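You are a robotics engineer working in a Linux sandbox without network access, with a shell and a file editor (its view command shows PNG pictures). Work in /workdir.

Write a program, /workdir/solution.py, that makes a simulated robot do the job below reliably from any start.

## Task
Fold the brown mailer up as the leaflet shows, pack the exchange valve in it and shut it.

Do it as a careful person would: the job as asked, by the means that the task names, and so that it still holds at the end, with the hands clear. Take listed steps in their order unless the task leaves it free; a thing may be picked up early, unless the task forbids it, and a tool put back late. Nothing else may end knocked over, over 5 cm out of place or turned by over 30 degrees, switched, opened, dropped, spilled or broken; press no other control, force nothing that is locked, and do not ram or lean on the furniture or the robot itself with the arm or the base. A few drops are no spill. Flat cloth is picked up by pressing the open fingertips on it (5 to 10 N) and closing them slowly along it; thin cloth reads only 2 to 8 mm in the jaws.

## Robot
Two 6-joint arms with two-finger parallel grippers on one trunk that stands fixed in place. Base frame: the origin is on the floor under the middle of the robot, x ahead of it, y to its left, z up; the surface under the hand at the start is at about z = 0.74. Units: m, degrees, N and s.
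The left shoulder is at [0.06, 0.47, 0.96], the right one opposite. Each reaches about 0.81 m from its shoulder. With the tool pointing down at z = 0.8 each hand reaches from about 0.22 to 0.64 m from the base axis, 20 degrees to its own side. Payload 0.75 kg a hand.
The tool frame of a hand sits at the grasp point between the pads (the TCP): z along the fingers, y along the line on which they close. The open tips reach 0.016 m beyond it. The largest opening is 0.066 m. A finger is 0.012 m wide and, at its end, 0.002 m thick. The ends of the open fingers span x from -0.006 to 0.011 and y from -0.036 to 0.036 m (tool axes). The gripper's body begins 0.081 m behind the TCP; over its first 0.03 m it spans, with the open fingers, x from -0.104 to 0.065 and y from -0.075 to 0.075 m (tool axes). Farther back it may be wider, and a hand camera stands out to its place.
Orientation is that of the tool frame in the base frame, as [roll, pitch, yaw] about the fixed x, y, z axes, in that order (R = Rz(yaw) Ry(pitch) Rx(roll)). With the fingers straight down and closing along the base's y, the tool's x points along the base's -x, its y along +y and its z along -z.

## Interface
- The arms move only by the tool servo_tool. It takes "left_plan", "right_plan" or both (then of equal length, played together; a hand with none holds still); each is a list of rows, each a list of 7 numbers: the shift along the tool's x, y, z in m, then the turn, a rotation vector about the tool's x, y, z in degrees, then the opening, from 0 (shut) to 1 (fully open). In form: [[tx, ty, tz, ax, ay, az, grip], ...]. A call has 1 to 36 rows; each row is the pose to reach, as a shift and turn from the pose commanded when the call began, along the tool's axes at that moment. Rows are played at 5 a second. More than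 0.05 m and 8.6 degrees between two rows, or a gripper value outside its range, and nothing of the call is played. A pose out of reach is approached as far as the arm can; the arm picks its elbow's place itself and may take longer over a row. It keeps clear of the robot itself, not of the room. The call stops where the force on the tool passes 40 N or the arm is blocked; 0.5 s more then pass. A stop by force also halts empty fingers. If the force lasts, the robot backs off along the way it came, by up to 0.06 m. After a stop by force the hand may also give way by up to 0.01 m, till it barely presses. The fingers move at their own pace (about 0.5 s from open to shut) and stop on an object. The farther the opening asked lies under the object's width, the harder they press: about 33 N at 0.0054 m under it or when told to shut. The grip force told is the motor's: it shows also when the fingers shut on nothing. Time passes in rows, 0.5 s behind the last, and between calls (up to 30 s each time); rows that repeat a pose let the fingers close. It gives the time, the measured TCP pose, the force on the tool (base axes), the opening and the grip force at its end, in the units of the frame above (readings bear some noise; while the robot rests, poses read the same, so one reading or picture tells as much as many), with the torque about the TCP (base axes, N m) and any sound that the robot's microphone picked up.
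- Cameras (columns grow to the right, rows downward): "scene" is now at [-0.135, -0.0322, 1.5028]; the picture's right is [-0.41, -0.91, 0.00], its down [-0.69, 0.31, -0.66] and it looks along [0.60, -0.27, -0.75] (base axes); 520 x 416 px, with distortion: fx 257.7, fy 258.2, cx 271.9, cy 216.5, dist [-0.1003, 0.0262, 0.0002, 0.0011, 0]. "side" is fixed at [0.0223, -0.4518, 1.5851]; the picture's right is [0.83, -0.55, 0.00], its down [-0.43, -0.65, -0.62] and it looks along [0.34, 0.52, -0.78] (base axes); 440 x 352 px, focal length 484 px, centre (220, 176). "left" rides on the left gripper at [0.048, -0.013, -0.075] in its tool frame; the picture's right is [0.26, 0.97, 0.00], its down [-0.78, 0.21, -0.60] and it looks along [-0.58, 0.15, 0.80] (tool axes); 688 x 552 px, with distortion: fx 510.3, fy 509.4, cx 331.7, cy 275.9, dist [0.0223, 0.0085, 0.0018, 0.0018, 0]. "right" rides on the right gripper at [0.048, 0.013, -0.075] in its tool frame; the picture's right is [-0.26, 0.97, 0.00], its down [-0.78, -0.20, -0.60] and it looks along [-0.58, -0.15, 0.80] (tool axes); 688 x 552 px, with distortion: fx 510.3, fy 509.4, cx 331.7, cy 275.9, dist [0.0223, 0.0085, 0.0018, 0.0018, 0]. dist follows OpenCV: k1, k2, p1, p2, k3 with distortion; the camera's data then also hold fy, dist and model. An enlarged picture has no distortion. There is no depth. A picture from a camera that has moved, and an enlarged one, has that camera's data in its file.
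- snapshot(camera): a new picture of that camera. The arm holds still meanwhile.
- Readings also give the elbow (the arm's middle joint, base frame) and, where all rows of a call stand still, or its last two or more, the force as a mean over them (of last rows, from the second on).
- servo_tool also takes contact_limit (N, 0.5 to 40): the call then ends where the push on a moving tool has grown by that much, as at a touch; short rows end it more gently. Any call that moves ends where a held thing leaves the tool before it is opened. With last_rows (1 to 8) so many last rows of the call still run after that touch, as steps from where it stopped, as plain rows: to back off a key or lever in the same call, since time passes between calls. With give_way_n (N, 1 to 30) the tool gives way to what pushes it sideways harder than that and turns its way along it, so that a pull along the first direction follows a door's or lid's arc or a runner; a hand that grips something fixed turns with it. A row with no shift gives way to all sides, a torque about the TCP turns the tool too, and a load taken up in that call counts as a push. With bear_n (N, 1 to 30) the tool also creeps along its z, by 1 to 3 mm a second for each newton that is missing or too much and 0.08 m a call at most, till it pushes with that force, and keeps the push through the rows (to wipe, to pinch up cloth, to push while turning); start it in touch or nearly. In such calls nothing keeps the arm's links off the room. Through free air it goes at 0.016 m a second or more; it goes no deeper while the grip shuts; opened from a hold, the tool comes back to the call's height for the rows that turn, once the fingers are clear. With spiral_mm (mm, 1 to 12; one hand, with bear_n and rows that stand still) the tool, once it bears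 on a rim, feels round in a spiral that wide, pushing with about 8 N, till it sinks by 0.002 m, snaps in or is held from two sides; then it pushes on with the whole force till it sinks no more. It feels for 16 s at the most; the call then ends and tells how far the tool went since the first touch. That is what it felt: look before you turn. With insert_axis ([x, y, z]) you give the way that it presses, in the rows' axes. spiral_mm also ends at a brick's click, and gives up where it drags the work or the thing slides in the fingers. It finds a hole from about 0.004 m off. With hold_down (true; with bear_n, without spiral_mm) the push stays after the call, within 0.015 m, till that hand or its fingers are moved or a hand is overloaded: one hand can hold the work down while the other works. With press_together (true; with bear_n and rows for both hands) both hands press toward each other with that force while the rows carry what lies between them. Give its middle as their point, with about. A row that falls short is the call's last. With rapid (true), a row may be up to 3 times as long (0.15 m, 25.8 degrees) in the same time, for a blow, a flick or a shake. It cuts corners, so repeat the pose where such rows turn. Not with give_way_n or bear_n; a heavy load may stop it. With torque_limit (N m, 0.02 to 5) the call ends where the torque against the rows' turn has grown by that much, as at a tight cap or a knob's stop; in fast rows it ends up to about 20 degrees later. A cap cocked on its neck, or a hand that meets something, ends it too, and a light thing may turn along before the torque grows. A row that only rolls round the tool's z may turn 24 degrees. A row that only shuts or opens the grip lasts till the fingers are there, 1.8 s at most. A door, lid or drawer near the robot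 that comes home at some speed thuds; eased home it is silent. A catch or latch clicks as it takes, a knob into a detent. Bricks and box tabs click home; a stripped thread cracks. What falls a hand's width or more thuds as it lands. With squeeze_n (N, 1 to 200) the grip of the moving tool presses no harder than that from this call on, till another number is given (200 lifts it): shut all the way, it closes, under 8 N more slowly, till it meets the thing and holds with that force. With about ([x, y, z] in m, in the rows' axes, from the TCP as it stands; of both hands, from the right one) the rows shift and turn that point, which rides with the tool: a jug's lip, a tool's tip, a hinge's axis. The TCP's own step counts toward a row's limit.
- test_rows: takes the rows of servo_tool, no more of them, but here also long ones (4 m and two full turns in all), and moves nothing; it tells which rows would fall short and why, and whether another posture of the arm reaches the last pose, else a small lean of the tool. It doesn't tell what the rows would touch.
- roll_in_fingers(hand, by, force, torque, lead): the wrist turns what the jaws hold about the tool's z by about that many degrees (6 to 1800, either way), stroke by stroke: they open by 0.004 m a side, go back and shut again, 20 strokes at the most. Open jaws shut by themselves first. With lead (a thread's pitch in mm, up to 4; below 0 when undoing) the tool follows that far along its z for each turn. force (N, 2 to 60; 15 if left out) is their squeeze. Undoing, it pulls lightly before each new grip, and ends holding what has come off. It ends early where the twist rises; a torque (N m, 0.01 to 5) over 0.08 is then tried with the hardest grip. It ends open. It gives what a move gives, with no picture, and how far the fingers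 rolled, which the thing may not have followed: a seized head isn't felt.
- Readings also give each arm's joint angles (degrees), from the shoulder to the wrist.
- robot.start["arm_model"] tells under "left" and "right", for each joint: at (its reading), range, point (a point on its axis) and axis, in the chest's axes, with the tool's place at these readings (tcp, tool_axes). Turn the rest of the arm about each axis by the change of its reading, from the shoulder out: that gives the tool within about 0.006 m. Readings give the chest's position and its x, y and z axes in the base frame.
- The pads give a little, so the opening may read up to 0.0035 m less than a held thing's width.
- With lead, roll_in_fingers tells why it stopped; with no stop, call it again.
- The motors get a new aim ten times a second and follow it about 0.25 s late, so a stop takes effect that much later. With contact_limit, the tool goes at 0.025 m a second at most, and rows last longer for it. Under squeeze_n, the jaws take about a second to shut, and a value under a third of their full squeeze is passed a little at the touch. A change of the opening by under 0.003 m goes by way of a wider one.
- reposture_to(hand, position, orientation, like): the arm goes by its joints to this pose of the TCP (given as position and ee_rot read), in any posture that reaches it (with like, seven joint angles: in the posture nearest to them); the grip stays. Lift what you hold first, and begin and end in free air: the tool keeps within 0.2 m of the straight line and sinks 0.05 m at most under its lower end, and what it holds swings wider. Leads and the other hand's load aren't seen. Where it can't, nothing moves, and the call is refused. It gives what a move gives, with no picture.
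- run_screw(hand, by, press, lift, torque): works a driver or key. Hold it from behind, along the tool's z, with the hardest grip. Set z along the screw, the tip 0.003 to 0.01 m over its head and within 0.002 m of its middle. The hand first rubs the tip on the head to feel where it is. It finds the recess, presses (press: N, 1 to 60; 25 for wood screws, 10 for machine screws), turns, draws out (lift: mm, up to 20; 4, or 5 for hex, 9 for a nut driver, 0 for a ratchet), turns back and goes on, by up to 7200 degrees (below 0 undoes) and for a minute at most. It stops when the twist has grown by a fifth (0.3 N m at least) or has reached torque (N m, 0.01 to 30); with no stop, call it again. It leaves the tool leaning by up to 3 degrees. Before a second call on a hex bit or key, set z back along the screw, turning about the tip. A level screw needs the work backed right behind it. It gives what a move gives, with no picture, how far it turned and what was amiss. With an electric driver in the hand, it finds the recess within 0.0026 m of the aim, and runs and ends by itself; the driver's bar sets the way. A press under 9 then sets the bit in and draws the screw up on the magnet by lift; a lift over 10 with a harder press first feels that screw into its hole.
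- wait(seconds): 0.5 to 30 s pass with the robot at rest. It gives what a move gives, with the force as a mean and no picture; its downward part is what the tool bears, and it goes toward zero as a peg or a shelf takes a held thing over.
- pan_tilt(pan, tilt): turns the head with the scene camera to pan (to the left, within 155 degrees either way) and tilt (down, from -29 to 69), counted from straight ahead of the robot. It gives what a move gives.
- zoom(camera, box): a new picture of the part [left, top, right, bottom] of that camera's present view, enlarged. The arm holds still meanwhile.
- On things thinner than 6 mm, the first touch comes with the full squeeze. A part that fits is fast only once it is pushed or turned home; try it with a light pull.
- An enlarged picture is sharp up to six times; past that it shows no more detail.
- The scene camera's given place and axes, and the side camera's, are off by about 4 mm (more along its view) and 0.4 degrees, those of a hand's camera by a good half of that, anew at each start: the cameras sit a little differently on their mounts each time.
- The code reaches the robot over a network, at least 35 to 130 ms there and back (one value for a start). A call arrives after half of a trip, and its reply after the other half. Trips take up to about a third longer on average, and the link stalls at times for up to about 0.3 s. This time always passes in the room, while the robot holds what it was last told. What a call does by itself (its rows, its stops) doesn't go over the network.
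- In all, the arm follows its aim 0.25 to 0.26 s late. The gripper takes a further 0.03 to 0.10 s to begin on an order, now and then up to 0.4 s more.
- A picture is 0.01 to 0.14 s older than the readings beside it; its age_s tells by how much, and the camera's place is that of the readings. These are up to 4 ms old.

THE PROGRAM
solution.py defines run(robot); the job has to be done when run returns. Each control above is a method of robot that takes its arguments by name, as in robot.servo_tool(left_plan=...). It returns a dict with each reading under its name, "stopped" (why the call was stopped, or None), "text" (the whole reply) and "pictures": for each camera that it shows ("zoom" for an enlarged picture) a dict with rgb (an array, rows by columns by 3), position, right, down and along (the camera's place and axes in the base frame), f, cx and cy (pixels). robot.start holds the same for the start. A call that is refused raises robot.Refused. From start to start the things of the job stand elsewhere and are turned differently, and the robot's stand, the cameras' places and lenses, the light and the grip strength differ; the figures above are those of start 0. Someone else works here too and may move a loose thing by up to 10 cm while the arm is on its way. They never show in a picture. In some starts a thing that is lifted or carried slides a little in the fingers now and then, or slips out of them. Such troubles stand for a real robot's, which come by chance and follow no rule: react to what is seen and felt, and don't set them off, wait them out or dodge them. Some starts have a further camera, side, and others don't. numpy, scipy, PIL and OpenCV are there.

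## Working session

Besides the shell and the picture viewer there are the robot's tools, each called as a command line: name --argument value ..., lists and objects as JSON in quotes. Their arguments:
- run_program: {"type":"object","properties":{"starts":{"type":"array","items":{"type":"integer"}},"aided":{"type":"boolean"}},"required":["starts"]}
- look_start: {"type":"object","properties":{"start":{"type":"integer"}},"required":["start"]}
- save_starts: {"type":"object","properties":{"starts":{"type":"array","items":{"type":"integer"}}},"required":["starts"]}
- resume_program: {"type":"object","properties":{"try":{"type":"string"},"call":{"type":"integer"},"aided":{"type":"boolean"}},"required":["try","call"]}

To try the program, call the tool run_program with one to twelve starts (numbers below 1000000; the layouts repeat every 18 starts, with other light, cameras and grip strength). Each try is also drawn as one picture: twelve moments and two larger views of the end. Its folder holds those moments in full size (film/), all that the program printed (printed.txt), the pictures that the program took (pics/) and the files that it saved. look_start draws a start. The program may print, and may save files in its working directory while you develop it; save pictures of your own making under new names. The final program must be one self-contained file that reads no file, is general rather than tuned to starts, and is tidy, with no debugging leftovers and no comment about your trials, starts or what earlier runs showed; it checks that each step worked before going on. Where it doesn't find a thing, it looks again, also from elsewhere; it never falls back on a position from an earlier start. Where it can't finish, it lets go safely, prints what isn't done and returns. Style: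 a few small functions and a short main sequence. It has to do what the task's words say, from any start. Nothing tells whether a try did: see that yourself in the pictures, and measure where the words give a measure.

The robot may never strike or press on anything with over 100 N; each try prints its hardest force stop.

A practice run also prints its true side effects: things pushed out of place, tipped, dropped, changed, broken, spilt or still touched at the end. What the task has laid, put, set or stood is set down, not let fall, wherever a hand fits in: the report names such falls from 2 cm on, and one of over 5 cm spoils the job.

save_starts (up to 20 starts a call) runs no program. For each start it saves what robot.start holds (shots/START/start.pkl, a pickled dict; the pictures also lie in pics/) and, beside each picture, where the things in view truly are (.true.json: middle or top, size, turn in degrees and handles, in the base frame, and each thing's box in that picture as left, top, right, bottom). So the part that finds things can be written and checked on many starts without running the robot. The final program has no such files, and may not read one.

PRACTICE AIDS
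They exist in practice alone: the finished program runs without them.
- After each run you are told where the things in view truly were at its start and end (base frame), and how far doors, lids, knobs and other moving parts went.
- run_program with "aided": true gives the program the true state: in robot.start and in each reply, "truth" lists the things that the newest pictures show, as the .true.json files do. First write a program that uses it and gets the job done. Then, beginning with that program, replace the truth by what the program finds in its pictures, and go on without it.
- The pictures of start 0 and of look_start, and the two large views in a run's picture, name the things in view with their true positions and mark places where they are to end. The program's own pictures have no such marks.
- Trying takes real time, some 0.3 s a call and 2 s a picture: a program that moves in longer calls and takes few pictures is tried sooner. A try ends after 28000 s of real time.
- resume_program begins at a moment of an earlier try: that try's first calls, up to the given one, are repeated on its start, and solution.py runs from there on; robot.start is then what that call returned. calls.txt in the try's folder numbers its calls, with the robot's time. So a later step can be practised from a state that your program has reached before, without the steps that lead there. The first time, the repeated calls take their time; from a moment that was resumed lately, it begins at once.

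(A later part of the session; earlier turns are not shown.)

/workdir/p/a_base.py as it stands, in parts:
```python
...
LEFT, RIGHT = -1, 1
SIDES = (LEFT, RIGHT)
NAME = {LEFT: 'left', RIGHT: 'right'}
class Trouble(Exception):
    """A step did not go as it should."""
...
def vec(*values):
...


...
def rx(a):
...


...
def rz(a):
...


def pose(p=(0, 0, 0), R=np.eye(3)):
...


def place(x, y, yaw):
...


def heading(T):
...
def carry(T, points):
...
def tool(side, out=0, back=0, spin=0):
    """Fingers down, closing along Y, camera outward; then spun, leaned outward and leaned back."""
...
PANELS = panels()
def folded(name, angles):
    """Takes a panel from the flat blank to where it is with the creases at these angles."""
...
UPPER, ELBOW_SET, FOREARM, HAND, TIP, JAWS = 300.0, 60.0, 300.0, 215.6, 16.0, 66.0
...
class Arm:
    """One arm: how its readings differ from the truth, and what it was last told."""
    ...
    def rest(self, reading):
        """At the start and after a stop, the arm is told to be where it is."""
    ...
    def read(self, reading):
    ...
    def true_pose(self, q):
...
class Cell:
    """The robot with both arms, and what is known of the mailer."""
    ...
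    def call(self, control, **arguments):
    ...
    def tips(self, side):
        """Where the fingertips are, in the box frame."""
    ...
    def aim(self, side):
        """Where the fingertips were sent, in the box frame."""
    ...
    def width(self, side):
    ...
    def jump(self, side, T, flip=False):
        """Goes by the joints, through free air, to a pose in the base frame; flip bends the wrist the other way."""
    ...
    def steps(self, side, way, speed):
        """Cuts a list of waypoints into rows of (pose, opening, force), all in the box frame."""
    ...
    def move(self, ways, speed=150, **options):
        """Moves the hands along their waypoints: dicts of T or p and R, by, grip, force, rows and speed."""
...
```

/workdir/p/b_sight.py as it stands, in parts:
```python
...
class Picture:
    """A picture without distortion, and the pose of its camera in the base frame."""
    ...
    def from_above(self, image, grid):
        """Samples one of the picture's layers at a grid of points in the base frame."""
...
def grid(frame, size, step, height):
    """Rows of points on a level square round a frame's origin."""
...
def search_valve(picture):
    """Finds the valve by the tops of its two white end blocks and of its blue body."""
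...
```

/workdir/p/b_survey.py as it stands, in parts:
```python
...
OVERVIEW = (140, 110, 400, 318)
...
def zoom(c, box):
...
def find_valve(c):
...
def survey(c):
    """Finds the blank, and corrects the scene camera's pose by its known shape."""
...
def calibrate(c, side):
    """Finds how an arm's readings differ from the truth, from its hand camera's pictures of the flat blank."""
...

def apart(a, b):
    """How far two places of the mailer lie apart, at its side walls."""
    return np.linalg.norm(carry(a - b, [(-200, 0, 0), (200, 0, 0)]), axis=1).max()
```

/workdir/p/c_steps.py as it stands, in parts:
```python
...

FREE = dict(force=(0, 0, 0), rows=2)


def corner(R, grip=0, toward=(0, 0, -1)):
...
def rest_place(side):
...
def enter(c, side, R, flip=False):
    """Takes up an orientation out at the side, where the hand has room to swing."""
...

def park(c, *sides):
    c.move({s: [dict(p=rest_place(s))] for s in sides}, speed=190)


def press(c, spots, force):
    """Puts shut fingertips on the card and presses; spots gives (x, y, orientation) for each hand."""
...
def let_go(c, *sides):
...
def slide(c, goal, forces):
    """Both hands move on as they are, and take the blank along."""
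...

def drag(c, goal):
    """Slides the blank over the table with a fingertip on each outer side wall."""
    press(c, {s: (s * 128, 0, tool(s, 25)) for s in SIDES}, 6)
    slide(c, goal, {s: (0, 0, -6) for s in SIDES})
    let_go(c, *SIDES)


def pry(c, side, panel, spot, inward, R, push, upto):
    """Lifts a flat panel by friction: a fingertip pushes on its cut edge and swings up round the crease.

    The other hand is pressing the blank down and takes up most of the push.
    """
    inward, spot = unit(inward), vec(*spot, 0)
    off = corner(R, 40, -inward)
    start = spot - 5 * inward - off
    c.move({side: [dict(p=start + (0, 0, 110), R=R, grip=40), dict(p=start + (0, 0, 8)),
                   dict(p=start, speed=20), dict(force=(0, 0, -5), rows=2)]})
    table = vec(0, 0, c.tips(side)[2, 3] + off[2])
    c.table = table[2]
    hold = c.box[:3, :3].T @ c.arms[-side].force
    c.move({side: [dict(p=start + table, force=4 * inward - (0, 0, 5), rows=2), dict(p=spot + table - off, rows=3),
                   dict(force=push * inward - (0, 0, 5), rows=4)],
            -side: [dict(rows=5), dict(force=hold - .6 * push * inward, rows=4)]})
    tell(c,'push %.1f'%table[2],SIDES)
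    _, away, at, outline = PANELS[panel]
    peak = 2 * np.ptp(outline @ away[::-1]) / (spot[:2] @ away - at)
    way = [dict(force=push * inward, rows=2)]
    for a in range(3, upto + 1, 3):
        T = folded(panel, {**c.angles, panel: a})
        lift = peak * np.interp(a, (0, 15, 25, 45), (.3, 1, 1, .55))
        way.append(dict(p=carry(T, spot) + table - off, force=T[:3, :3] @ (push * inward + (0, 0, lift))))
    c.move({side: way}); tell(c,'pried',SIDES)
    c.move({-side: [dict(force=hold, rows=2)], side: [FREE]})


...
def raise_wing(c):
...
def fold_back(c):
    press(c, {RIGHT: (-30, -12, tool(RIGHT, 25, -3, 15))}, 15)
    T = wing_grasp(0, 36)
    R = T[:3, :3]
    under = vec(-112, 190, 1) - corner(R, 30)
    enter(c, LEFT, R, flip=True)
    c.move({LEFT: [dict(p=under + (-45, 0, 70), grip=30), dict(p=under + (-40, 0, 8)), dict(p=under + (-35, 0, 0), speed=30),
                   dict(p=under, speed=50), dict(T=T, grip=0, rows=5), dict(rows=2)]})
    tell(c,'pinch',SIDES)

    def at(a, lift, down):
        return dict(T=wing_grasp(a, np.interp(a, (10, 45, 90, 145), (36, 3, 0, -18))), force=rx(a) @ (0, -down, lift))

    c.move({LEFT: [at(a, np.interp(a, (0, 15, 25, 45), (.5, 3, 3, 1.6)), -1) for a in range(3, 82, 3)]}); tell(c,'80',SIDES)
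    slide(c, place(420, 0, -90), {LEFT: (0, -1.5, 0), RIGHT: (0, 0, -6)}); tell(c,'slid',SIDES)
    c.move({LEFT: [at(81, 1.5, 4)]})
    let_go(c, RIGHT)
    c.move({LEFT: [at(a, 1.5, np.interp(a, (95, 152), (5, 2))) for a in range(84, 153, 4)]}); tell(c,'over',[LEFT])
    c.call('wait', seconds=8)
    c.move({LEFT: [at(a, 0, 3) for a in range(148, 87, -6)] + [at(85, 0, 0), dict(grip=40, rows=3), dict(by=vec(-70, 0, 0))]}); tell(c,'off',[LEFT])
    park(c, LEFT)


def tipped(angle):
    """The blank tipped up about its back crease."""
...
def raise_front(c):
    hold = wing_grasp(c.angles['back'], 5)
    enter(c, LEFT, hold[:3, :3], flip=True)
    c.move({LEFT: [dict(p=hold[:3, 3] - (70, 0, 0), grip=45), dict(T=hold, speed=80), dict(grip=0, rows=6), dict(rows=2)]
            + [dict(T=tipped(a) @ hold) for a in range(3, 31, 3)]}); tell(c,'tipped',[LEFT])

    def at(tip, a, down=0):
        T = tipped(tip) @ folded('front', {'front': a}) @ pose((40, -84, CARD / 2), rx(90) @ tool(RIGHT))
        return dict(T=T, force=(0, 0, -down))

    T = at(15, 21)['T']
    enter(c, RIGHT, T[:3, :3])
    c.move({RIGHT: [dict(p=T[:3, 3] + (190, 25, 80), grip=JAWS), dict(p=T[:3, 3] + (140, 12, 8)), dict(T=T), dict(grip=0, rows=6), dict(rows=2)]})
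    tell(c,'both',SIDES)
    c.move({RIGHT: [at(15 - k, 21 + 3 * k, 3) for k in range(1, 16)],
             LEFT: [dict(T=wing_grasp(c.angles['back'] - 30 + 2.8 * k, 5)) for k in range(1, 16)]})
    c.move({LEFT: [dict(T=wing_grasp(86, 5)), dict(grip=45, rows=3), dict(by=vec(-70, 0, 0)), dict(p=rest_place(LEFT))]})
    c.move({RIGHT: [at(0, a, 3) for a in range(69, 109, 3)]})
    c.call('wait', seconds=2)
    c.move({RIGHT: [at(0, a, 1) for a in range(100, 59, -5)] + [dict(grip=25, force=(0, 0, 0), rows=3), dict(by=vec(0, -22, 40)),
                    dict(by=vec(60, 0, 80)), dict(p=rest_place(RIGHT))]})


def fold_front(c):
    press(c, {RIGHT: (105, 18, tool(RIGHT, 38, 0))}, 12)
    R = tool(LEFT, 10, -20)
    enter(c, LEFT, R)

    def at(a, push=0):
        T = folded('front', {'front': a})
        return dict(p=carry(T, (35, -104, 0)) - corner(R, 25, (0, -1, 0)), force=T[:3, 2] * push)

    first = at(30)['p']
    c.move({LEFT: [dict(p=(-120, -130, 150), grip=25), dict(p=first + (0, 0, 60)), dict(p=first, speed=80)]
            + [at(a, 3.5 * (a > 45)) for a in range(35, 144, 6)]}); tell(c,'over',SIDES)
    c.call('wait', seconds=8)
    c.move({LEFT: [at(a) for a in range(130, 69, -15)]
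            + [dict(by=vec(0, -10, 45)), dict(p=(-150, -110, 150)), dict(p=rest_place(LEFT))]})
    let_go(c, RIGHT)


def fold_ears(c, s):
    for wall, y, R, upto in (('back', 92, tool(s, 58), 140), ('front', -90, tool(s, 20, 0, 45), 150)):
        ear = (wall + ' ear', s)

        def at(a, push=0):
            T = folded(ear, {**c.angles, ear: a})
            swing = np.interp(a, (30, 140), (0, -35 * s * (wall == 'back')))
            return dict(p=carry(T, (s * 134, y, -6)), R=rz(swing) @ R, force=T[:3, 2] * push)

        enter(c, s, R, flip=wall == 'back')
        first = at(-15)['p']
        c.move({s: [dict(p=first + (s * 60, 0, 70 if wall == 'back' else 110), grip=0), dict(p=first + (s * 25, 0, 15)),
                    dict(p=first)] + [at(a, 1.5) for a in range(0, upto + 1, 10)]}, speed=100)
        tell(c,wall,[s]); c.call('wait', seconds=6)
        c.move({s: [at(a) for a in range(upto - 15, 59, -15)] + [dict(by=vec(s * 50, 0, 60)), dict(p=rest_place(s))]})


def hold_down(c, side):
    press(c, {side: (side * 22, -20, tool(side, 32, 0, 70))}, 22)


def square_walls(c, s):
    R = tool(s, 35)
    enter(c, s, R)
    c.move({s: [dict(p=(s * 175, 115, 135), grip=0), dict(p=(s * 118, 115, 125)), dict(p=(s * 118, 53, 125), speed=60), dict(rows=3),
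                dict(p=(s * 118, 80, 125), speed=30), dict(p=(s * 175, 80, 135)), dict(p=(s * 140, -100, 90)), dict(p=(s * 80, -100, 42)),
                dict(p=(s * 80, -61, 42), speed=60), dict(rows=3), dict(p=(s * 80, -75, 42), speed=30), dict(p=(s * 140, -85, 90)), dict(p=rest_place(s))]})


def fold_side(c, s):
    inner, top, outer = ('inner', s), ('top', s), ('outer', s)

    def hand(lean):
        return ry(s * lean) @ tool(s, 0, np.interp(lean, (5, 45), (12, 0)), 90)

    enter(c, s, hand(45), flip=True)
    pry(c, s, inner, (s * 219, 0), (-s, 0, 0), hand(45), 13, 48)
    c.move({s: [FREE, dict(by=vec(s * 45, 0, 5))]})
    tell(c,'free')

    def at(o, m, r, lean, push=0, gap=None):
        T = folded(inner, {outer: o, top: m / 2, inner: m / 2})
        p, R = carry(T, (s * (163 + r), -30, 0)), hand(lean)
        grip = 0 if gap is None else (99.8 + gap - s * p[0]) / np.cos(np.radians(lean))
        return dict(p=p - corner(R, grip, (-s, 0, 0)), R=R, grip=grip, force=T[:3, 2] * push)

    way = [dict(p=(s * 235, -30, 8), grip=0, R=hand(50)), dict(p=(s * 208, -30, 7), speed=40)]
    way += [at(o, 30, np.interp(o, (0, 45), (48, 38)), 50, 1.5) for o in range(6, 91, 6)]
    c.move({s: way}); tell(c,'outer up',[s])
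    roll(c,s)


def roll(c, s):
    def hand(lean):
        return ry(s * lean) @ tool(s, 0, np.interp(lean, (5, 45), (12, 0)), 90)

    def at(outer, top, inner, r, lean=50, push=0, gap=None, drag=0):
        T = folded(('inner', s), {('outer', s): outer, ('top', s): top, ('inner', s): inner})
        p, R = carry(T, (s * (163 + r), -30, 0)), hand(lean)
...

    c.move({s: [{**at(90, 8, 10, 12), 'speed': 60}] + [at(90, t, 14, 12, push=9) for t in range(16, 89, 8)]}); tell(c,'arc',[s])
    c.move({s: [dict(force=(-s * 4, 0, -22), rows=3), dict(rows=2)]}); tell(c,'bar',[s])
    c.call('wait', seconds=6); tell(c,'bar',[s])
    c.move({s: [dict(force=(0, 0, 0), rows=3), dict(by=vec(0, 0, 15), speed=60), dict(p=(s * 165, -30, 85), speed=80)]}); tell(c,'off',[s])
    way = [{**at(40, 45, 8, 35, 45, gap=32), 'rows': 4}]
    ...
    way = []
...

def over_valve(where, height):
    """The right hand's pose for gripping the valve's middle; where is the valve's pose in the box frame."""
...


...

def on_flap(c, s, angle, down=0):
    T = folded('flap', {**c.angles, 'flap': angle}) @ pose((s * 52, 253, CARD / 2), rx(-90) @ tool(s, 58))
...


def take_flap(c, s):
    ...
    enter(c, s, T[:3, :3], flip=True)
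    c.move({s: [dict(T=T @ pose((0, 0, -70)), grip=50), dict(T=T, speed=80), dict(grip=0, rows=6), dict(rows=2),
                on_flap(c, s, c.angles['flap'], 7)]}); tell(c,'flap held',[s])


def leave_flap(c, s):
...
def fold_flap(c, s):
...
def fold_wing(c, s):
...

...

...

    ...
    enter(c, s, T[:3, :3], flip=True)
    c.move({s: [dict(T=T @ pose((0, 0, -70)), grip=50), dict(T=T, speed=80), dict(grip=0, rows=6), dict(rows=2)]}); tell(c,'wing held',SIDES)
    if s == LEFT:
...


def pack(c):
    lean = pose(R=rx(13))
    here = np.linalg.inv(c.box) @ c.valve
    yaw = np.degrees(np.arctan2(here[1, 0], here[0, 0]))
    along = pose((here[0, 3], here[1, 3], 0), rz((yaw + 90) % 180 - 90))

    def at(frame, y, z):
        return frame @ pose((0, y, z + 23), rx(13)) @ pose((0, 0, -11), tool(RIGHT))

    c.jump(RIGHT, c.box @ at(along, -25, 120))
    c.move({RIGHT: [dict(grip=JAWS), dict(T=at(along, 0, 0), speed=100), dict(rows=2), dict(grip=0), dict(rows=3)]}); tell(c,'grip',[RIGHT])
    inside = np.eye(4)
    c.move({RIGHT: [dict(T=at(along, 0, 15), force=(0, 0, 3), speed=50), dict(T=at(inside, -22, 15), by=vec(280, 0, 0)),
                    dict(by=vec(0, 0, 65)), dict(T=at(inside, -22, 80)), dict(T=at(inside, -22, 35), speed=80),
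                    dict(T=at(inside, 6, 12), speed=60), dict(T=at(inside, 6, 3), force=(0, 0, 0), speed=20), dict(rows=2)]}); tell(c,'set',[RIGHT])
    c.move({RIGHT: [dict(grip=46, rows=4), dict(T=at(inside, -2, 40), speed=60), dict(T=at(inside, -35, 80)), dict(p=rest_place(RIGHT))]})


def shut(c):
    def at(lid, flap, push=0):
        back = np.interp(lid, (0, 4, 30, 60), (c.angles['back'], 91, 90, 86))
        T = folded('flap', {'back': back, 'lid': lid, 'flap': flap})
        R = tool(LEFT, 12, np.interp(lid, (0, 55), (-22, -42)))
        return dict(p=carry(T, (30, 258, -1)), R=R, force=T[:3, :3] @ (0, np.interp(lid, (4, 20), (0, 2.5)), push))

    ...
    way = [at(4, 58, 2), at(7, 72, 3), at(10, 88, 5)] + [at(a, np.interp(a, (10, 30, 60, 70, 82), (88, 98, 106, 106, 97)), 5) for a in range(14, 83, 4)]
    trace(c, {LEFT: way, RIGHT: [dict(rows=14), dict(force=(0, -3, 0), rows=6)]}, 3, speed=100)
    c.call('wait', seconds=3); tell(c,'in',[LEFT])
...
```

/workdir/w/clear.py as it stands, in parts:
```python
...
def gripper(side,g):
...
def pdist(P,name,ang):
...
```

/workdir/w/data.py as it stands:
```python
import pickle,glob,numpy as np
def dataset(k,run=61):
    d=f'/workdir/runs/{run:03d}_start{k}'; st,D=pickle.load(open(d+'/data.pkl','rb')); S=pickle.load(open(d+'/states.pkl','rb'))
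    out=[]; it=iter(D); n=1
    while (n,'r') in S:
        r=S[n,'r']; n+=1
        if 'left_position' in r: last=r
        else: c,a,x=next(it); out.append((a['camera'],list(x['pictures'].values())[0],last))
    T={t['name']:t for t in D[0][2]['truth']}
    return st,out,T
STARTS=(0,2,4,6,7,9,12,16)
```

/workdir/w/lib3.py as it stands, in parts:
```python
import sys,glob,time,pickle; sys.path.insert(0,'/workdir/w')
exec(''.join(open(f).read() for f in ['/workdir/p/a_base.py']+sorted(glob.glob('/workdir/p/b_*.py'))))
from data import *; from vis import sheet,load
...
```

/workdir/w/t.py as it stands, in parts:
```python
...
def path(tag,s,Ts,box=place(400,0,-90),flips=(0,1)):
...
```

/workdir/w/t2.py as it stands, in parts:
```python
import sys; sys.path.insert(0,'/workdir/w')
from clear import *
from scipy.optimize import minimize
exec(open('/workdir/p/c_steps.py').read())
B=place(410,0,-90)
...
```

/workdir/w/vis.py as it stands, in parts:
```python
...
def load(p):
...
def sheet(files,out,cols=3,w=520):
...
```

```bash
cd /workdir; python - <<'E'
s=open('p/c_steps.py').read()
def rep(a,b,n=1):
    global s
    assert s.count(a)>=1,a
    s=s.replace(a,b) if n==0 else s.replace(a,b,n)
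rep('''def park(c, *sides):
    c.move({s: [dict(p=rest_place(s))] for s in sides}, speed=190)
''','''def grab(c, side, way, least=1, most=4.5):
    """Goes along the waypoints, shuts the jaws and checks that they hold something of the right width."""
    c.move({side: way + [dict(grip=0, rows=5), dict(rows=2)]})
    if not least < c.width(side) < most:
        raise Trouble(f'the {NAME[side]} hand has missed its grip')
    c.arms[side].holds = least


def withdraw(c):
    """Lets go and takes both hands out of the way, back along their fingers."""
    for s, arm in c.arms.items():
        arm.rest(c.reading)
        arm.holds, T = 0, c.aim(s)
        if np.linalg.norm(T[:3, 3] - rest_place(s)) > 60:
            c.move({s: [dict(grip=min(JAWS, arm.grip + 15 * (arm.grip > 1)), rows=3), dict(T=T @ pose((0, 0, -75))),
                        dict(by=vec(s * 40, 0, 50)), dict(p=rest_place(s))]}, speed=100, squeeze_n=200)
        enter(c, s, tool(s, 25))
''')
a=s.index('def drag('); b=s.index('def pry(')
s=s[:a]+'''def drag(c, goal):
    """Slides the blank over the table, with the fingertips on two spots that are in easy reach all the way."""
    spots = np.array([(s * x, y, 0) for s in SIDES for x, y in ((0, 0), (64, 0), (128, 0), (195, 0), (122, 85), (108, 185))])
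    x, y, _ = np.stack([carry(T, spots) for T in (c.box, goal)]).T
    left, right = ((np.hypot(x - 360, y + 140 * s) + 20 * (295 - x).clip(0)).max(1) for s in SIDES)
    cost = left[:, None] + right + 20 * (235 - (y[:, None] - y).min(2)).clip(0)
    R = rz((heading(goal) - heading(c.box)) / 2)
    press(c, {s: (*spots[k, :2], R @ tool(s, 27)) for s, k in zip(SIDES, np.unravel_index(cost.argmin(), cost.shape))}, 6)
    slide(c, goal, {s: (0, 0, -6) for s in SIDES})
    let_go(c, *SIDES)


'''+s[b:]
rep("    c.table = table[2]\n","")
rep('''    c.move({LEFT: [dict(p=under + (-45, 0, 70), grip=30), dict(p=under + (-40, 0, 8)), dict(p=under + (-35, 0, 0), speed=30),
                   dict(p=under, speed=50), dict(T=T, grip=0, rows=5), dict(rows=2)]})
''','''    grab(c, LEFT, [dict(p=under + (-45, 0, 70), grip=30), dict(p=under + (-40, 0, 8)), dict(p=under + (-35, 0, 0), speed=30),
                   dict(p=under, speed=50), dict(T=T, grip=0, rows=5)])
''')
rep('''    c.call('wait', seconds=8)
    c.move({LEFT: [at(a, 0, 3) for a in range(148, 87, -6)] + [at(85, 0, 0), dict(grip=40, rows=3), dict(by=vec(-70, 0, 0))]}); tell(c,'off',[LEFT])
    park(c, LEFT)
''','''    c.call('wait', seconds=16)
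    c.move({LEFT: [at(a, 0, 3) for a in range(148, 87, -6)] + [at(85, 0, 0)]})
    c.move({LEFT: [dict(grip=40, rows=3), dict(by=vec(-70, 0, 0)), dict(p=rest_place(LEFT))]}); tell(c,'off',[LEFT])
''')
rep('''    c.move({LEFT: [dict(p=hold[:3, 3] - (70, 0, 0), grip=45), dict(T=hold, speed=80), dict(grip=0, rows=6), dict(rows=2)]
            + [dict(T=tipped(a) @ hold) for a in range(3, 31, 3)]}); tell(c,'tipped',[LEFT])
''','''    grab(c, LEFT, [dict(p=hold[:3, 3] - (70, 0, 0), grip=45), dict(T=hold, speed=80)])
    c.move({LEFT: [dict(T=tipped(a) @ hold) for a in range(3, 31, 3)]}); tell(c,'tipped',[LEFT])
''')
rep('''    c.move({RIGHT: [dict(p=T[:3, 3] + (190, 25, 80), grip=JAWS), dict(p=T[:3, 3] + (140, 12, 8)), dict(T=T), dict(grip=0, rows=6), dict(rows=2)]})
''','''    grab(c, RIGHT, [dict(p=T[:3, 3] + (190, 25, 80), grip=JAWS), dict(p=T[:3, 3] + (140, 12, 8)), dict(T=T)])
''')
rep('''tell(c,'over',SIDES)
    c.call('wait', seconds=8)''','''tell(c,'over',SIDES)
    c.call('wait', seconds=16)''')
a=s.index('def fold_ears('); b=s.index('def square_walls(')
s=s[:a]+'''def fold_ears(c, s):
    press(c, {-s: (-s * 128, 0, tool(-s, 25))}, 15)
    for wall, y, R, upto in (('back', 92, tool(s, 58), 140), ('front', -90, tool(s, 20, 0, 45), 150)):
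        ear = (wall + ' ear', s)

        def at(a, push=0):
            T = folded(ear, {**c.angles, ear: a})
            swing = np.interp(a, (30, 140), (0, -35 * s * (wall == 'back')))
            return dict(p=carry(T, (s * 134, y, -6)), R=rz(swing) @ R, force=T[:3, 2] * push)

        if c.angles[ear] > 68:
            continue
        enter(c, s, R, flip=wall == 'back')
        first = at(-15)['p']
        c.move({s: [dict(p=first + (s * 60, 0, 70 if wall == 'back' else 110), grip=0), dict(p=first + (s * 25, 0, 15)),
                    dict(p=first)] + [at(a, 1.5) for a in range(0, upto + 1, 10)]}, speed=100)
        tell(c,wall,[s]); c.call('wait', seconds=6)
        c.move({s: [at(a) for a in range(upto - 15, 59, -15)] + [dict(by=vec(s * 50, 0, 60)), dict(p=rest_place(s))]})
    let_go(c, -s)


'''+s[b:]
rep('''    enter(c, s, hand(45), flip=True)
    pry(''','''    press(c, {-s: (-s * 20, -9, tool(-s, 29, -7, 180))}, 22); tell(c,'held',[-s])
    square_walls(c, s); tell(c,'squared',[-s])
    enter(c, s, hand(45), flip=True)
    pry(''')
rep('''    roll(c,s)
''','''    roll(c,s)
    let_go(c, -s)
''')
rep("dict(force=(-s * 4, 0, -22), rows=3)","dict(force=(-s * 4, 0, -27), rows=3)")
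rep("tell(c,'arc',[s])","fine(c,s,'arc')"); rep("tell(c,'bar',[s])\n    c.call('wait', seconds=6); tell(c,'bar',[s])","\n    c.call('wait', seconds=6); fine(c,s,'bar')")
rep("]}); \n","]})\n")
a=s.index('def over_valve('); b=s.index('def on_flap(')
s=s[:a]+'''def on_valve(where, lean, back=0, up=0):
    """The right hand's pose with its fingers round the valve's middle, or that much to the back and above."""
    along = pose((where[0, 3], where[1, 3], 0), rz((heading(where) + 90) % 180 - 90))
    return along @ pose((0, back, up + 23), rx(lean)) @ pose((0, 0, -11), tool(RIGHT))


def take_valve(c, lean):
    """Grips the valve, having checked from just above it that it is still there; gives its place."""
    here = find_valve(c)
    for _ in range(3):
        c.jump(RIGHT, c.box @ on_valve(here, lean, -2 * lean, 120))
        c.move({RIGHT: [dict(grip=JAWS), dict(T=on_valve(here, lean, -lean, 55))]})
        seen, quality = search_valve(zoom(c, OVERVIEW))
        note('valve again q%.2f moved %.1f'%(quality,np.linalg.norm(seen[:3,3]-c.valve[:3,3])))
        if quality > .3 and np.linalg.norm(seen[:3, 3] - c.valve[:3, 3]) < 8:
            break
        c.move({RIGHT: [dict(by=vec(0, 0, 110))]})
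        enter(c, RIGHT, tool(RIGHT, 25))
        before, here = here, find_valve(c)
        if np.linalg.norm(before[:3, 3] - here[:3, 3]) < 8:
            c.jump(RIGHT, c.box @ on_valve(here, lean, -2 * lean, 120))
            break
    grab(c, RIGHT, [dict(T=on_valve(here, lean), grip=JAWS, speed=80), dict(rows=2)], 25, 45); tell(c,'grip',[RIGHT])
    return here


def set_valve_aside(c):
    here, there = take_valve(c, 0), np.linalg.inv(c.box) @ VALVE_ASIDE
    c.move({RIGHT: [dict(T=on_valve(here, 0, up=14), force=(0, 0, 3), speed=50), dict(T=on_valve(there, 0, up=14)),
                    dict(T=on_valve(there, 0), force=(0, 0, 0), speed=30), dict(rows=2)]}); tell(c,'set',[RIGHT])
    c.move({RIGHT: [dict(grip=JAWS, rows=4), dict(by=vec(0, 0, 130))]})
    c.jump(RIGHT, place(345, -290, -90) @ pose((0, 0, 200), tool(RIGHT, 25)))


'''+s[b:]
rep('''    c.move({s: [dict(T=T @ pose((0, 0, -70)), grip=50), dict(T=T, speed=80), dict(grip=0, rows=6), dict(rows=2),
                on_flap(c, s, c.angles['flap'], 7)]}); tell(c,'flap held',[s])''','''    grab(c, s, [dict(T=T @ pose((0, 0, -70)), grip=50), dict(T=T, speed=80)])
    c.move({s: [on_flap(c, s, c.angles['flap'], 7)]}); tell(c,'flap held',[s])''')
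rep('''    c.move({s: [dict(T=T @ pose((0, 0, -70)), grip=50), dict(T=T, speed=80), dict(grip=0, rows=6), dict(rows=2)]}); tell(c,'wing held',SIDES)''','''    grab(c, s, [dict(T=T @ pose((0, 0, -70)), grip=50), dict(T=T, speed=80)]); tell(c,'wing held',SIDES)''')
a=s.index('def pack('); b=s.index('def shut(')
s=s[:a]+'''def pack(c):
    here = take_valve(c, 13)

    def at(back, up, **more):
        return dict(T=on_valve(np.eye(4), 13, back, up), **more)

    c.move({RIGHT: [dict(T=on_valve(here, 13, up=15), force=(0, 0, 3), speed=50), at(-22, 15, by=vec(280, 0, 0)),
                    dict(by=vec(0, 0, 65))]})
    c.move({RIGHT: [at(-22, 80), at(-22, 35, speed=80), at(6, 12, speed=60), at(6, 3, force=(0, 0, 0), speed=20),
                    dict(rows=2)]}); tell(c,'set',[RIGHT])
    c.move({RIGHT: [dict(grip=46, rows=4), at(-2, 40, speed=60), at(-35, 80), dict(p=rest_place(RIGHT))]})


def fold_lid_side(c, s):
    """One hand holds the tuck flap, and folds it if it is still flat; the other folds the wing."""
    take_flap(c, -s)
    if c.angles['flap'] < 40:
        fold_flap(c, -s)
    fold_wing(c, s)
    leave_flap(c, -s)


'''+s[b:]
rep("    trace(c, {LEFT: way, RIGHT: [dict(rows=14), dict(force=(0, -3, 0), rows=6)]}, 3, speed=100)","    trace(c, {LEFT: way, RIGHT: [dict(rows=14), dict(force=(0, -3, 0), rows=6)]}, 5, speed=100)")
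rep("FREE = dict(force=(0, 0, 0), rows=2)\n","FREE = dict(force=(0, 0, 0), rows=2)\nFLAT_PLACE, VALVE_ASIDE = place(320, 0, -90), place(570, -285, -90)\n")
open('p/c_steps.py','w').write(s)
E
cat > p/d_main.py <<'E'


# ---------------------------------------------------------------- the job

def ensure(c, job, step, done):
    """Does a step, again if need be, until done() finds that it has worked."""
    for _ in range(3):
        try:
            step()
        except (Trouble, c.robot.Refused) as trouble:
            print(f'{job}: {trouble}')
            withdraw(c)
        if done():
            return note('done: '+job)
    raise Trouble(f'could not {job}')


def fold(c, job, step, goals):
    """Makes sure of a fold; goals gives, for each crease, the least angle that will do and the usual one."""
    def done():
        look(c, {}, {name: usual for name, (_, usual) in goals.items()})
        return all(c.angles[name] >= least for name, (least, _) in goals.items())

    ensure(c, job, step, done)


def prepare(c):
    def valve_aside():
        return np.linalg.norm((c.box @ find_valve(c) - VALVE_ASIDE)[:3, 3]) < 25

    def blank_in_place():
        look(c)
        return apart(c.box, FLAT_PLACE) < 16

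    survey(c); started(c)
    for s in SIDES:
        if not any(calibrate(c, s) for _ in range(3)):
            raise Trouble(f'could not calibrate the {NAME[s]} arm')
    ensure(c, 'set the valve aside', lambda: set_valve_aside(c), valve_aside)
    if not blank_in_place():
        ensure(c, 'slide the blank into reach', lambda: drag(c, FLAT_PLACE), blank_in_place)


def fold_walls(c):
    def back():
        if c.angles['wing', LEFT] < 7:
            fold(c, 'lift a wing', lambda: raise_wing(c), {('wing', LEFT): (7, 12)})
        fold_back(c)

    fold(c, 'fold the back wall up', back, {'back': (72, 84), ('wing', LEFT): (-20, 2)})
    fold(c, 'lift the front wall', lambda: raise_front(c), {'front': (35, 55), 'back': (60, 83)})
    fold(c, 'fold the front wall up', lambda: fold_front(c), {'front': (74, 83)})


def fold_sides(c):
    for s in SIDES:
        fold(c, f'fold the {NAME[s]} ears in', lambda: fold_ears(c, s),
             {('back ear', s): (65, 82), ('front ear', s): (65, 88), 'back': (60, 78), 'front': (55, 74)})
    for s in SIDES:
        fold(c, f'roll the {NAME[s]} wall into its slots', lambda: fold_side(c, s),
             {('outer', s): (82, 90), ('top', s): (0, 90), ('inner', s): (70, 90), ('back ear', s): (0, 90),
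              ('front ear', s): (0, 90), 'back': (60, 85), 'front': (55, 85)})


def pack_and_shut(c):
    def packed():
        look(c)
        return np.all(abs(find_valve(c)[:2, 3]) < (25, 25))

    ensure(c, 'pack the valve', lambda: pack(c), packed)
    for s in SIDES:
        fold(c, f'fold the tuck flap and the {NAME[s]} wing', lambda: fold_lid_side(c, s),
             {'flap': (40, 54), ('wing', s): (80, 92)})
    fold(c, 'shut the lid', lambda: shut(c), {'lid': (84, 92), 'flap': (0, 88), 'back': (0, 90)})
E
cat > p/dev.py <<'E'


# ---- dev only
import pickle,base64,os,time
def f(v,n=0):
    v=np.round(np.array(v,float),n); return (v.astype(int) if n==0 else v).tolist()
TN={'front':'front wall','back':'back wall','lid':'lid','flap':'tuck flap'}
for s_ in SIDES:
    for k_,n_ in (('front ear','front ear'),('back ear','back ear'),('outer','outer wall'),('top','wall top'),('inner','inner wall'),('wing','lid wing')): TN[k_,s_]=NAME[s_]+' '+n_
SHORT={k:(k if isinstance(k,str) else NAME[k[1]][0].upper()+''.join(w[0] for w in k[0].split())) for k in TN}
_print=print; LOUD=False; HELP=True
def note(*a):
    with open('log.txt','a') as o: _print(*a,file=o)
    if LOUD: _print(*a)
def print(*a):
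    note('!!',*a)
    if not LOUD: _print(*a)
_call=Cell.call
def keep(c,r=None):
    with open('states.pkl','ab') as o: pickle.dump((c.n,pickle.dumps(({s:vars(a) for s,a in c.arms.items()},{k:v for k,v in vars(c).items() if k not in('robot','reading','arms','overview')})),r),o)
def call_(self,control,**a):
    r=_call(self,control,**a); self.n=getattr(self,'n',0)+1
    if 'truth' in r:
        old=getattr(self,'truth',{}); self.truth={**old,**{t['name'].replace('brown mailer ',''):t for t in r['truth']}}; self.seen={t['name'].replace('brown mailer ','') for t in r['truth']}
        for k in('brown mailer','exchange valve'):
            if k in old and np.linalg.norm(np.subtract(old[k]['centre'],self.truth[k]['centre']))>.015: note('   [%d %s %s moved %s>%s yaw %s tilt %s]'%(self.n,control,k,old[k]['centre'],self.truth[k]['centre'],self.truth[k]['yaw'],self.truth[k]['tilt']))
    for l in r.get('text','').split('\n'):
        if l.startswith('heard') or 'short' in l: note('   [%d %s]'%(self.n,l[:150]))
    if r.get('stopped'): note('   [%d stop: %s]'%(self.n,r['stopped'][:110]))
    keep(self,{k:v for k,v in r.items() if k not in('pictures','truth','text')})
    return r
Cell.call=call_
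LAST={}
def restore(robot):
    c=Cell(robot); arms,rest=pickle.loads(base64.b64decode(RESUME))
    for s in SIDES: vars(c.arms[s]).update(arms[s])
    vars(c).update(rest); c.overview=zoom(c,OVERVIEW); tell(c,'resumed'); return c
def true_state(c):
    t=c.truth; m=t['brown mailer']; yaw=m['yaw']
    if 'left outer wall' in c.seen and 'right outer wall' in c.seen:
        d=np.subtract(t['right outer wall']['centre'],t['left outer wall']['centre']); y=np.degrees(np.arctan2(d[1],d[0]))
        if abs(y-yaw)<1.5: yaw=y
    return (1000*m['centre'][0],1000*m['centre'][1],yaw),{k:t[n]['now'] for k,n in TN.items() if n in t}
def xyyaw(T): return vec(T[0,3],T[1,3],heading(T))
def started(c):
    if hasattr(c,'truth'): c.W=c.box@np.linalg.inv(place(*true_state(c)[0])); note('start',f(xyyaw(c.box),1),'true',f(true_state(c)[0],1))
def off(c): return f(xyyaw(np.linalg.inv(c.box)@c.W@place(*true_state(c)[0])),1)
def tell(c,tag='',hands=()):
    if not hasattr(c,'W'): return note(c.n,tag,*['|%s err%s w%.1f'%(NAME[h][0],f(c.tips(h)[:3,3]-c.aim(h)[:3,3]),c.width(h)) for h in hands])
    p,a=true_state(c); m=c.truth['brown mailer']
    s='%d %s off%s%s %s'%(c.n,tag,off(c),' tilt%s'%m['tilt'] if m['tilt'] else '',' '.join('%s%s%d'%(SHORT[k],'=' if TN[k] in c.seen else '~',round(v)) for k,v in a.items() if abs(v-LAST.get(k,0))>1.4))
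    LAST.update({k:v for k,v in a.items() if abs(v-LAST.get(k,0))>1.4})
    for h in hands: s+=' |%s err%s F%s w%.1f'%(NAME[h][0],f(c.tips(h)[:3,3]-c.aim(h)[:3,3]),f(c.box[:3,:3].T@c.reading[NAME[h]+'_force']),c.width(h))
    note(s.replace(', ',','))
_look=look
def look(c,*guesses):
    before=c.box,dict(c.angles)
    try: _look(c,*guesses); bad=False
    except Trouble as e:
        if not(HELP and hasattr(c,'W')): raise
        bad=True; note('VISION LOST',e)
    with open('looks.pkl','ab') as o: pickle.dump(dict(n=c.n,before=before,guesses=guesses,after=(c.box,c.angles),head=c.head,W=getattr(c,'W',None),true=true_state(c) if hasattr(c,'W') else None,seen=getattr(c,'seen',None)),o)
    if not hasattr(c,'W'): return note(c.n,'look',f(xyyaw(c.box),1),' '.join('%s=%d'%(SHORT[k],v) for k,v in c.angles.items() if abs(v)>3))
    p,a=true_state(c); err={k:c.angles[k]-a[k] for k in a}
    tell(c,'LOOK %s q%.2f {%s}'%(f(p),c.quality,' '.join('%s%s%+d'%(SHORT[k],'' if TN[k] in c.seen else '~',round(v)) for k,v in err.items() if abs(v)>3.5)))
    if HELP and(bad or np.abs(off(c)).max()>4 or any(abs(v)>15 and TN[k] in c.seen and k[0] not in('top','inner') for k,v in err.items())):
        note('VISION FAIL, truth used'); c.box=c.W@place(*p); c.angles={**c.angles,**{k:v for k,v in a.items() if TN[k] in c.seen or bad}}
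    keep(c)
_agreement=agreement
def agreement(*a):
    Cell.quality=_agreement(*a); return Cell.quality
def trace(c,ways,every=2,speed=150,hands=None):
    rows={s:c.steps(s,w,speed) for s,w in ways.items()}; n=max(map(len,rows.values()))
    for i in range(0,n,every):
        c.move({s:[dict(T=T,grip=g,force=F,speed=1e4) for T,g,F in (r+r[-1:]*n)[i:min(n,i+every)]] for s,r in rows.items()})
        tell(c,'r%d'%(i+every),hands or list(ways))
def fine(c,s,tag=''):
    if not hasattr(c,'W'): return tell(c,tag,[s])
    a=true_state(c)[1]; T=folded(('inner',s),a); p=carry(T,(s*222.3,0,1.5))
    note('%d %s o%.0f t%.0f i%.0f tab x%.1f z%.1f f%.0f b%.0f ears %.0f %.0f w%.1f tips%s F%s off%s %s'%(c.n,tag,a['outer',s],a['top',s],a['inner',s],s*p[0],p[2],a['front'],a['back'],a['front ear',s],a['back ear',s],c.width(s),f(c.tips(s)[:3,3]),f(c.box[:3,:3].T@c.reading[NAME[s]+'_force']),off(c),'' if TN['inner',s] in c.seen else 'UNSEEN'))
E
cat > mk <<'E'
#!/bin/bash
# mk file.py [rundir-glob call]
cd /workdir; cat p/a_base.py p/b_*.py p/dev.py p/c_steps.py p/d_main.py "$1" > solution.py
if [ -n "$2" ]; then python -c "
import pickle,base64,glob
d=glob.glob('runs/$2')[0]; o=open(d+'/states.pkl','rb'); S={}
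try:
    while 1: n,s,r=pickle.load(o); S[n]=s
except EOFError: pass
print('RESUME=',base64.b64encode(S[$3]))" >> solution.py; fi
python -m py_compile solution.py
E
cat > p/e4.py <<'E'


def run(robot):
    c = Cell(robot)
    try:
        prepare(c)
        fold_walls(c)
        fold_sides(c)
        pack_and_shut(c)
        c.call('wait',seconds=5); look(c); print('ALL DONE')
    except (Trouble, robot.Refused) as trouble:
        print(f'Not finished: {trouble}')
        withdraw(c)
E
./mk p/e4.py
```

```text
(no output)
```

```bash
cd /workdir; cat > w/dry.py <<'E'
# dry run: python w/dry.py [start] [filter]
import sys,pickle,inspect,json,glob; sys.path.insert(0,'/workdir/w')
import clear
from scipy.spatial import cKDTree
exec(''.join(open(f).read() for f in ['/workdir/p/a_base.py','/workdir/p/c_steps.py','/workdir/p/d_main.py']))
exec('def apart'+open('/workdir/p/b_survey.py').read().split('def apart')[1].split('\n\n\n')[0])
K=int(sys.argv[1]); ONLY=sys.argv[2:] 
st=pickle.load(open('/workdir/shots/%d/start.pkl'%K,'rb')); LOG={}; TR={}
for fn in glob.glob(f'/workdir/shots/{K}/pics/*.true.json'):
    j=json.load(open(fn)); j=j if isinstance(j,list) else j.get('things',j); TR.update({t['name']:t for t in j})
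P_=lambda n:place(1000*TR[n]['centre'][0],1000*TR[n]['centre'][1],TR[n]['yaw'])
class Rob:
    start=st; Refused=KeyError
    def __getattr__(s,n): return lambda **k:{'stopped':None,'text':'click'}
Cell.tips=Cell.aim; Cell.width=lambda c,s:35 if JOB[0].endswith(('valve','aside')) else 2
JOB=['']; MOV=[()]; _o=Arm.order
def order(a):
    c=C
    if ONLY and not any(w in JOB[0] for w in ONLY): return _o(a)
    fn=[f.function for f in inspect.stack(0) if f.filename=='<string>']
    L=LOG.setdefault((JOB[0][:26],a.side,'F' if a.q[4]<0 else 'N'),dict(q=[],step=0,near={})); L['q'].append(a.q)
    if 'jump' not in fn: L['step']=max(L['step'],abs(a.q-getattr(a,'prev',a.q)).max())
    a.prev=a.q; at=np.round(c.aim(a.side)[:3,3]).astype(int).tolist()
    def near(k,d):
        if d<L['near'].get(k,(99,))[0]: L['near'][k]=(d,at)
    G=lambda b:{k:carry(b.true_pose(b.q),v[::5]) for k,v in clear.gripper(b.side,b.grip).items()}
    g=G(a); W=np.vstack(list(g.values())); near('slab',np.hypot(np.maximum(W[:,0]-176,0),np.maximum(W[:,2]-835,0)).min()-8)
    near('leaflet',((610-W[:,0])*.94+(W[:,2]-740)*.34)[abs(W[:,1])<290].min(initial=99))
    if 'valve' not in JOB[0] and c.valve is not None: near('valve',np.linalg.norm((abs(carry(np.linalg.inv(c.valve),W)-(0,0,23))-(66,25,23)).clip(0),axis=1).min())
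    B=np.vstack([v for k,v in g.items() if k not in('tip','fing')]); near('table',B[:,2].min()-740)
    Pb=carry(np.linalg.inv(c.box),np.vstack([B,g['fing']]))
    for n in PANELS:
        anc=[n]
        while PANELS[anc[-1]][0]: anc.append(PANELS[anc[-1]][0])
        if any(c.angles[k]>20 for k in anc) and not any(k in MOV[0] for k in anc): near(n if isinstance(n,str) else NAME[n[1]][0].upper()+n[0],clear.pdist(Pb,n,c.angles)+5)
    o=G(c.arms[-a.side]); near('hand',cKDTree(W).query(np.vstack(list(o.values())))[0].min()-8)
    return _o(a)
Arm.order=order
def survey(c):
    c.box,c.valve=P_('brown mailer'),P_('exchange valve')
    for s in SIDES: c.jump(s,place(345,-290*s,-90)@pose((0,0,200),tool(s,25)))
calibrate=lambda c,s:True
def look(c,*g):
    if g: c.angles.update(g[-1])
find_valve=lambda c:np.linalg.inv(c.box)@c.valve; zoom=lambda *a:0; OVERVIEW=0; search_valve=lambda p:(C.valve,1)
def ensure(c,job,step,done):
    JOB[0]=job; step()
    if 'aside' in job: c.valve=VALVE_ASIDE
    if 'pack' in job: c.valve=c.box.copy()
    done()
_fold=fold
def fold(c,job,step,goals):
    old=JOB[0],MOV[0]; MOV[0]=[k for k,(l,u) in goals.items() if abs(u-c.angles[k])>25]+(['back','front'] if 'lift the front' in job else ['front'] if 'front wall up' in job else []); _fold(c,job,step,goals); JOB[0],MOV[0]=old
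trace=lambda c,w,*a,**k:c.move(w)
tell=peek=fine=note=started=lambda *a:None
C=Cell(Rob())
try:
    prepare(C)
    if not ONLY or 'slide' not in ONLY: fold_walls(C); fold_sides(C); pack_and_shut(C)
except Trouble as e: print('TROUBLE',JOB,e,[np.round(a.q) for a in C.arms.values()])
for k,L in LOG.items():
    q=np.array(L['q'])
    if k[0]: print(*k,'q1<%d'%q[:,1].max(),'q3 %d..%d q4 %d..%d q5 %d..%d'%tuple(np.c_[q.min(0),q.max(0)][3:].ravel()),'step',int(L['step']),' '.join('%s %d@%s'%(n,d+{'slab':8,'hand':8}.get(n,0 if n in('leaflet','valve','table') else -5),str(p).replace(' ','')) for n,(d,p) in L['near'].items() if d<14))
E
time python w/dry.py 4; for k in 0 1 2 3 5 6 7 8 9 10 11 12 13 14 15 16 17; do echo "-- $k"; python w/dry.py $k slide aside | grep -E '@|TROUBLE'; done
```

```text
set the valve aside 1 N q1<51 q3 0..27 q4 59..81 q5 -151..-70 step 5 leaflet 1@[334,211,12]
slide the blank into reach -1 N q1<37 q3 29..48 q4 28..59 q5 -93..-78 step 6 
slide the blank into reach 1 N q1<32 q3 30..58 q4 20..59 q5 -94..-71 step 6 
lift a wing 1 N q1<55 q3 31..46 q4 28..44 q5 -107..-76 step 11 
lift a wing -1 F q1<48 q3 -140..-133 q4 -58..-44 q5 -8..6 step 7 
fold the back wall up 1 N q1<52 q3 16..27 q4 27..59 q5 -103..-58 step 8 
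fold the back wall up -1 F q1<60 q3 -124..-69 q4 -84..-56 q5 -42..160 step 9 leaflet -17@[-106,190,15] table 2@[-139,187,14]
lift the front wall -1 F q1<57 q3 -98..-73 q4 -80..-64 q5 28..92 step 8 leaflet 13@[-111,135,108]
lift the front wall 1 N q1<58 q3 -94..13 q4 36..83 q5 -44..60 step 8 
fold the front wall up 1 N q1<42 q3 43..61 q4 36..63 q5 -107..-93 step 4 Rwing 7@[98,18,18]
fold the front wall up -1 N q1<52 q3 -20..0 q4 38..51 q5 -64..-11 step 9 
fold the left ears in 1 N q1<38 q3 27..37 q4 34..62 q5 -87..-75 step 4 Rwing 7@[120,0,17]
fold the left ears in -1 F q1<49 q3 -116..-23 q4 -70..-30 q5 13..56 step 11 
fold the left ears in -1 N q1<36 q3 21..29 q4 30..63 q5 -126..-105 step 3 front 8@[-65,-37,35]
fold the right ears in -1 N q1<38 q3 27..37 q4 34..62 q5 -87..-75 step 4 Lwing 7@[-120,0,17]
fold the right ears in 1 F q1<49 q3 -116..-24 q4 -70..-29 q5 14..56 step 11 valve 10@[131,83,30]
fold the right ears in 1 N q1<35 q3 21..30 q4 29..63 q5 -126..-104 step 4 
roll the left wall into it 1 N q1<44 q3 26..34 q4 26..54 q5 84..113 step 5 
roll the left wall into it -1 N q1<41 q3 36..67 q4 25..62 q5 -104..-80 step 7 Lwing 2@[-118,80,125] Lfront ear 3@[-80,-61,42] front 8@[-80,-80,42]
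roll the left wall into it -1 F q1<48 q3 -171..-93 q4 -77..-35 q5 -61..43 step 13 table 7@[-208,-30,7] Lfront ear 0@[-95,-38,20] hand 12@[-81,-38,31]
roll the right wall into i -1 N q1<44 q3 26..34 q4 26..54 q5 84..113 step 5 lid 7@[-17,-9,5]
roll the right wall into i 1 N q1<41 q3 36..67 q4 25..62 q5 -104..-80 step 7 Rwing 0@[118,63,125] front 7@[80,-66,42] Rfront ear 7@[80,-61,42]
roll the right wall into i 1 F q1<48 q3 -171..-93 q4 -77..-35 q5 -61..43 step 13 table 7@[208,-30,7] Rfront ear 0@[95,-38,20] hand 12@[81,-38,31]
pack the valve 1 N q1<58 q3 -15..-6 q4 27..69 q5 -64..-26 step 10 leaflet 10@[285,152,12] lid 6@[0,8,15]
fold the tuck flap and the 1 F q1<44 q3 -117..98 q4 -84..-32 q5 -83..87 step 14 lid 1@[57,59,126]
fold the tuck flap and the -1 F q1<44 q3 -102..98 q4 -84..-33 q5 -53..48 step 14 lid 1@[-60,57,126] flap 1@[-52,58,187] Lwing 3@[-52,58,187]
shut the lid 1 N q1<65 q3 46..55 q4 72..87 q5 -128..-110 step 8 back 0@[55,69,32] Rback ear 5@[55,69,32] Router 7@[55,69,32]
shut the lid -1 N q1<47 q3 -60..0 q4 24..73 q5 -63..23 step 12 slab 20@[30,-71,67]
-- 0
set the valve aside 1 N q1<51 q3 0..27 q4 45..81 q5 -88..-70 step 9 leaflet 1@[371,145,12]
-- 1
set the valve aside 1 N q1<51 q3 0..27 q4 54..81 q5 -93..-70 step 4 leaflet 1@[332,375,12]
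-- 2
set the valve aside 1 N q1<51 q3 0..27 q4 42..81 q5 -85..-59 step 7 leaflet 1@[417,-28,12]
-- 3
set the valve aside 1 N q1<51 q3 0..27 q4 36..81 q5 -85..-62 step 8 leaflet 1@[186,419,12]
-- 5
set the valve aside 1 N q1<51 q3 0..27 q4 58..81 q5 -128..-70 step 5 leaflet 1@[378,230,12]
-- 6
set the valve aside 1 N q1<51 q3 0..27 q4 55..81 q5 -85..27 step 8 leaflet 1@[272,438,12]
-- 7
set the valve aside 1 N q1<51 q3 0..27 q4 59..81 q5 -85..19 step 8 leaflet 1@[283,515,12]
slide the blank into reach -1 N q1<27 q3 22..68 q4 13..84 q5 -135..-54 step 10 hand 18@[70,90,7]
slide the blank into reach 1 N q1<55 q3 -7..32 q4 31..69 q5 -101..16 step 11 hand 18@[101,183,7]
-- 8
set the valve aside 1 N q1<51 q3 0..27 q4 46..81 q5 -85..3 step 8 leaflet 1@[443,175,12]
slide the blank into reach -1 N q1<34 q3 27..56 q4 24..71 q5 -112..-66 step 6 hand 16@[74,-51,7]
slide the blank into reach 1 N q1<41 q3 27..66 q4 23..57 q5 -114..-67 step 8 hand 15@[202,-7,7]
-- 9
set the valve aside 1 N q1<51 q3 0..27 q4 36..81 q5 -85..-70 step 8 slab 13@[295,-71,12] leaflet 1@[403,246,12]
slide the blank into reach -1 N q1<34 q3 28..60 q4 23..70 q5 -110..-64 step 6 hand 16@[66,-10,7]
slide the blank into reach 1 N q1<34 q3 27..64 q4 23..58 q5 -114..-65 step 7 hand 16@[187,0,7]
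-- 10
set the valve aside 1 N q1<51 q3 0..27 q4 47..81 q5 -85..8 step 7 leaflet 1@[209,292,12]
-- 11
set the valve aside 1 N q1<51 q3 0..27 q4 57..81 q5 -121..-70 step 4 leaflet 1@[513,282,12]
slide the blank into reach -1 N q1<37 q3 21..59 q4 29..81 q5 -134..-79 step 7 hand 1@[51,124,7]
slide the blank into reach 1 N q1<58 q3 19..42 q4 31..57 q5 -86..-45 step 8 hand 0@[158,93,7]
-- 12
set the valve aside 1 N q1<51 q3 0..27 q4 59..81 q5 -85..29 step 7 leaflet 1@[375,421,12]
-- 13
set the valve aside 1 N q1<51 q3 0..27 q4 56..81 q5 -85..-27 step 5 leaflet 1@[323,410,12]
-- 14
set the valve aside 1 N q1<51 q3 0..27 q4 53..81 q5 -85..-6 step 7 leaflet 1@[191,304,12]
-- 15
set the valve aside 1 N q1<51 q3 0..27 q4 37..81 q5 -85..-53 step 10 leaflet 1@[264,382,12]
-- 16
set the valve aside 1 N q1<62 q3 0..27 q4 59..91 q5 -85..-70 step 8 leaflet -7@[356,-3,12]
-- 17
set the valve aside 1 N q1<51 q3 0..27 q4 46..81 q5 -85..-70 step 10 leaflet 1@[339,255,12]
real	0m41.595s
user	0m41.593s
sys	0m0.090s
```

```bash
cd /workdir; cat > w/t3.py <<'E'
exec(open('/workdir/w/lib3.py').read())
import json
for k in STARTS:
    st,D,T=dataset(k); print(k,[(n,t['centre'],t.get('size'),t.get('yaw'),t.get('tilt')) for n,t in T.items() if 'leaf' in n])
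ims=[]
for k in range(18):
    st=pickle.load(open(f'shots/{k}/start.pkl','rb')); p=Picture(st['pictures']['scene'])
    g=grid(place(560,50,-90),450,4.3,0)[::-1]; im=np.clip(p.from_above(p.rgb,g)*180,0,255).astype(np.uint8).copy()
    px=lambda x,y:(int(105-(y-50)/4.3),int(105-(x-560)/4.3))
    cv2.line(im,px(610,500),px(610,-500),(255,0,0),1); cv2.circle(im,px(570,-285),2,(0,255,0),-1); cv2.circle(im,px(510,190),2,(0,0,255),-1); ims.append(im)
sheet(ims,'w/a.png',6,211)
E
python w/t3.py
```

```text
0 []
2 []
4 []
6 []
7 []
9 []
12 []
16 []
```

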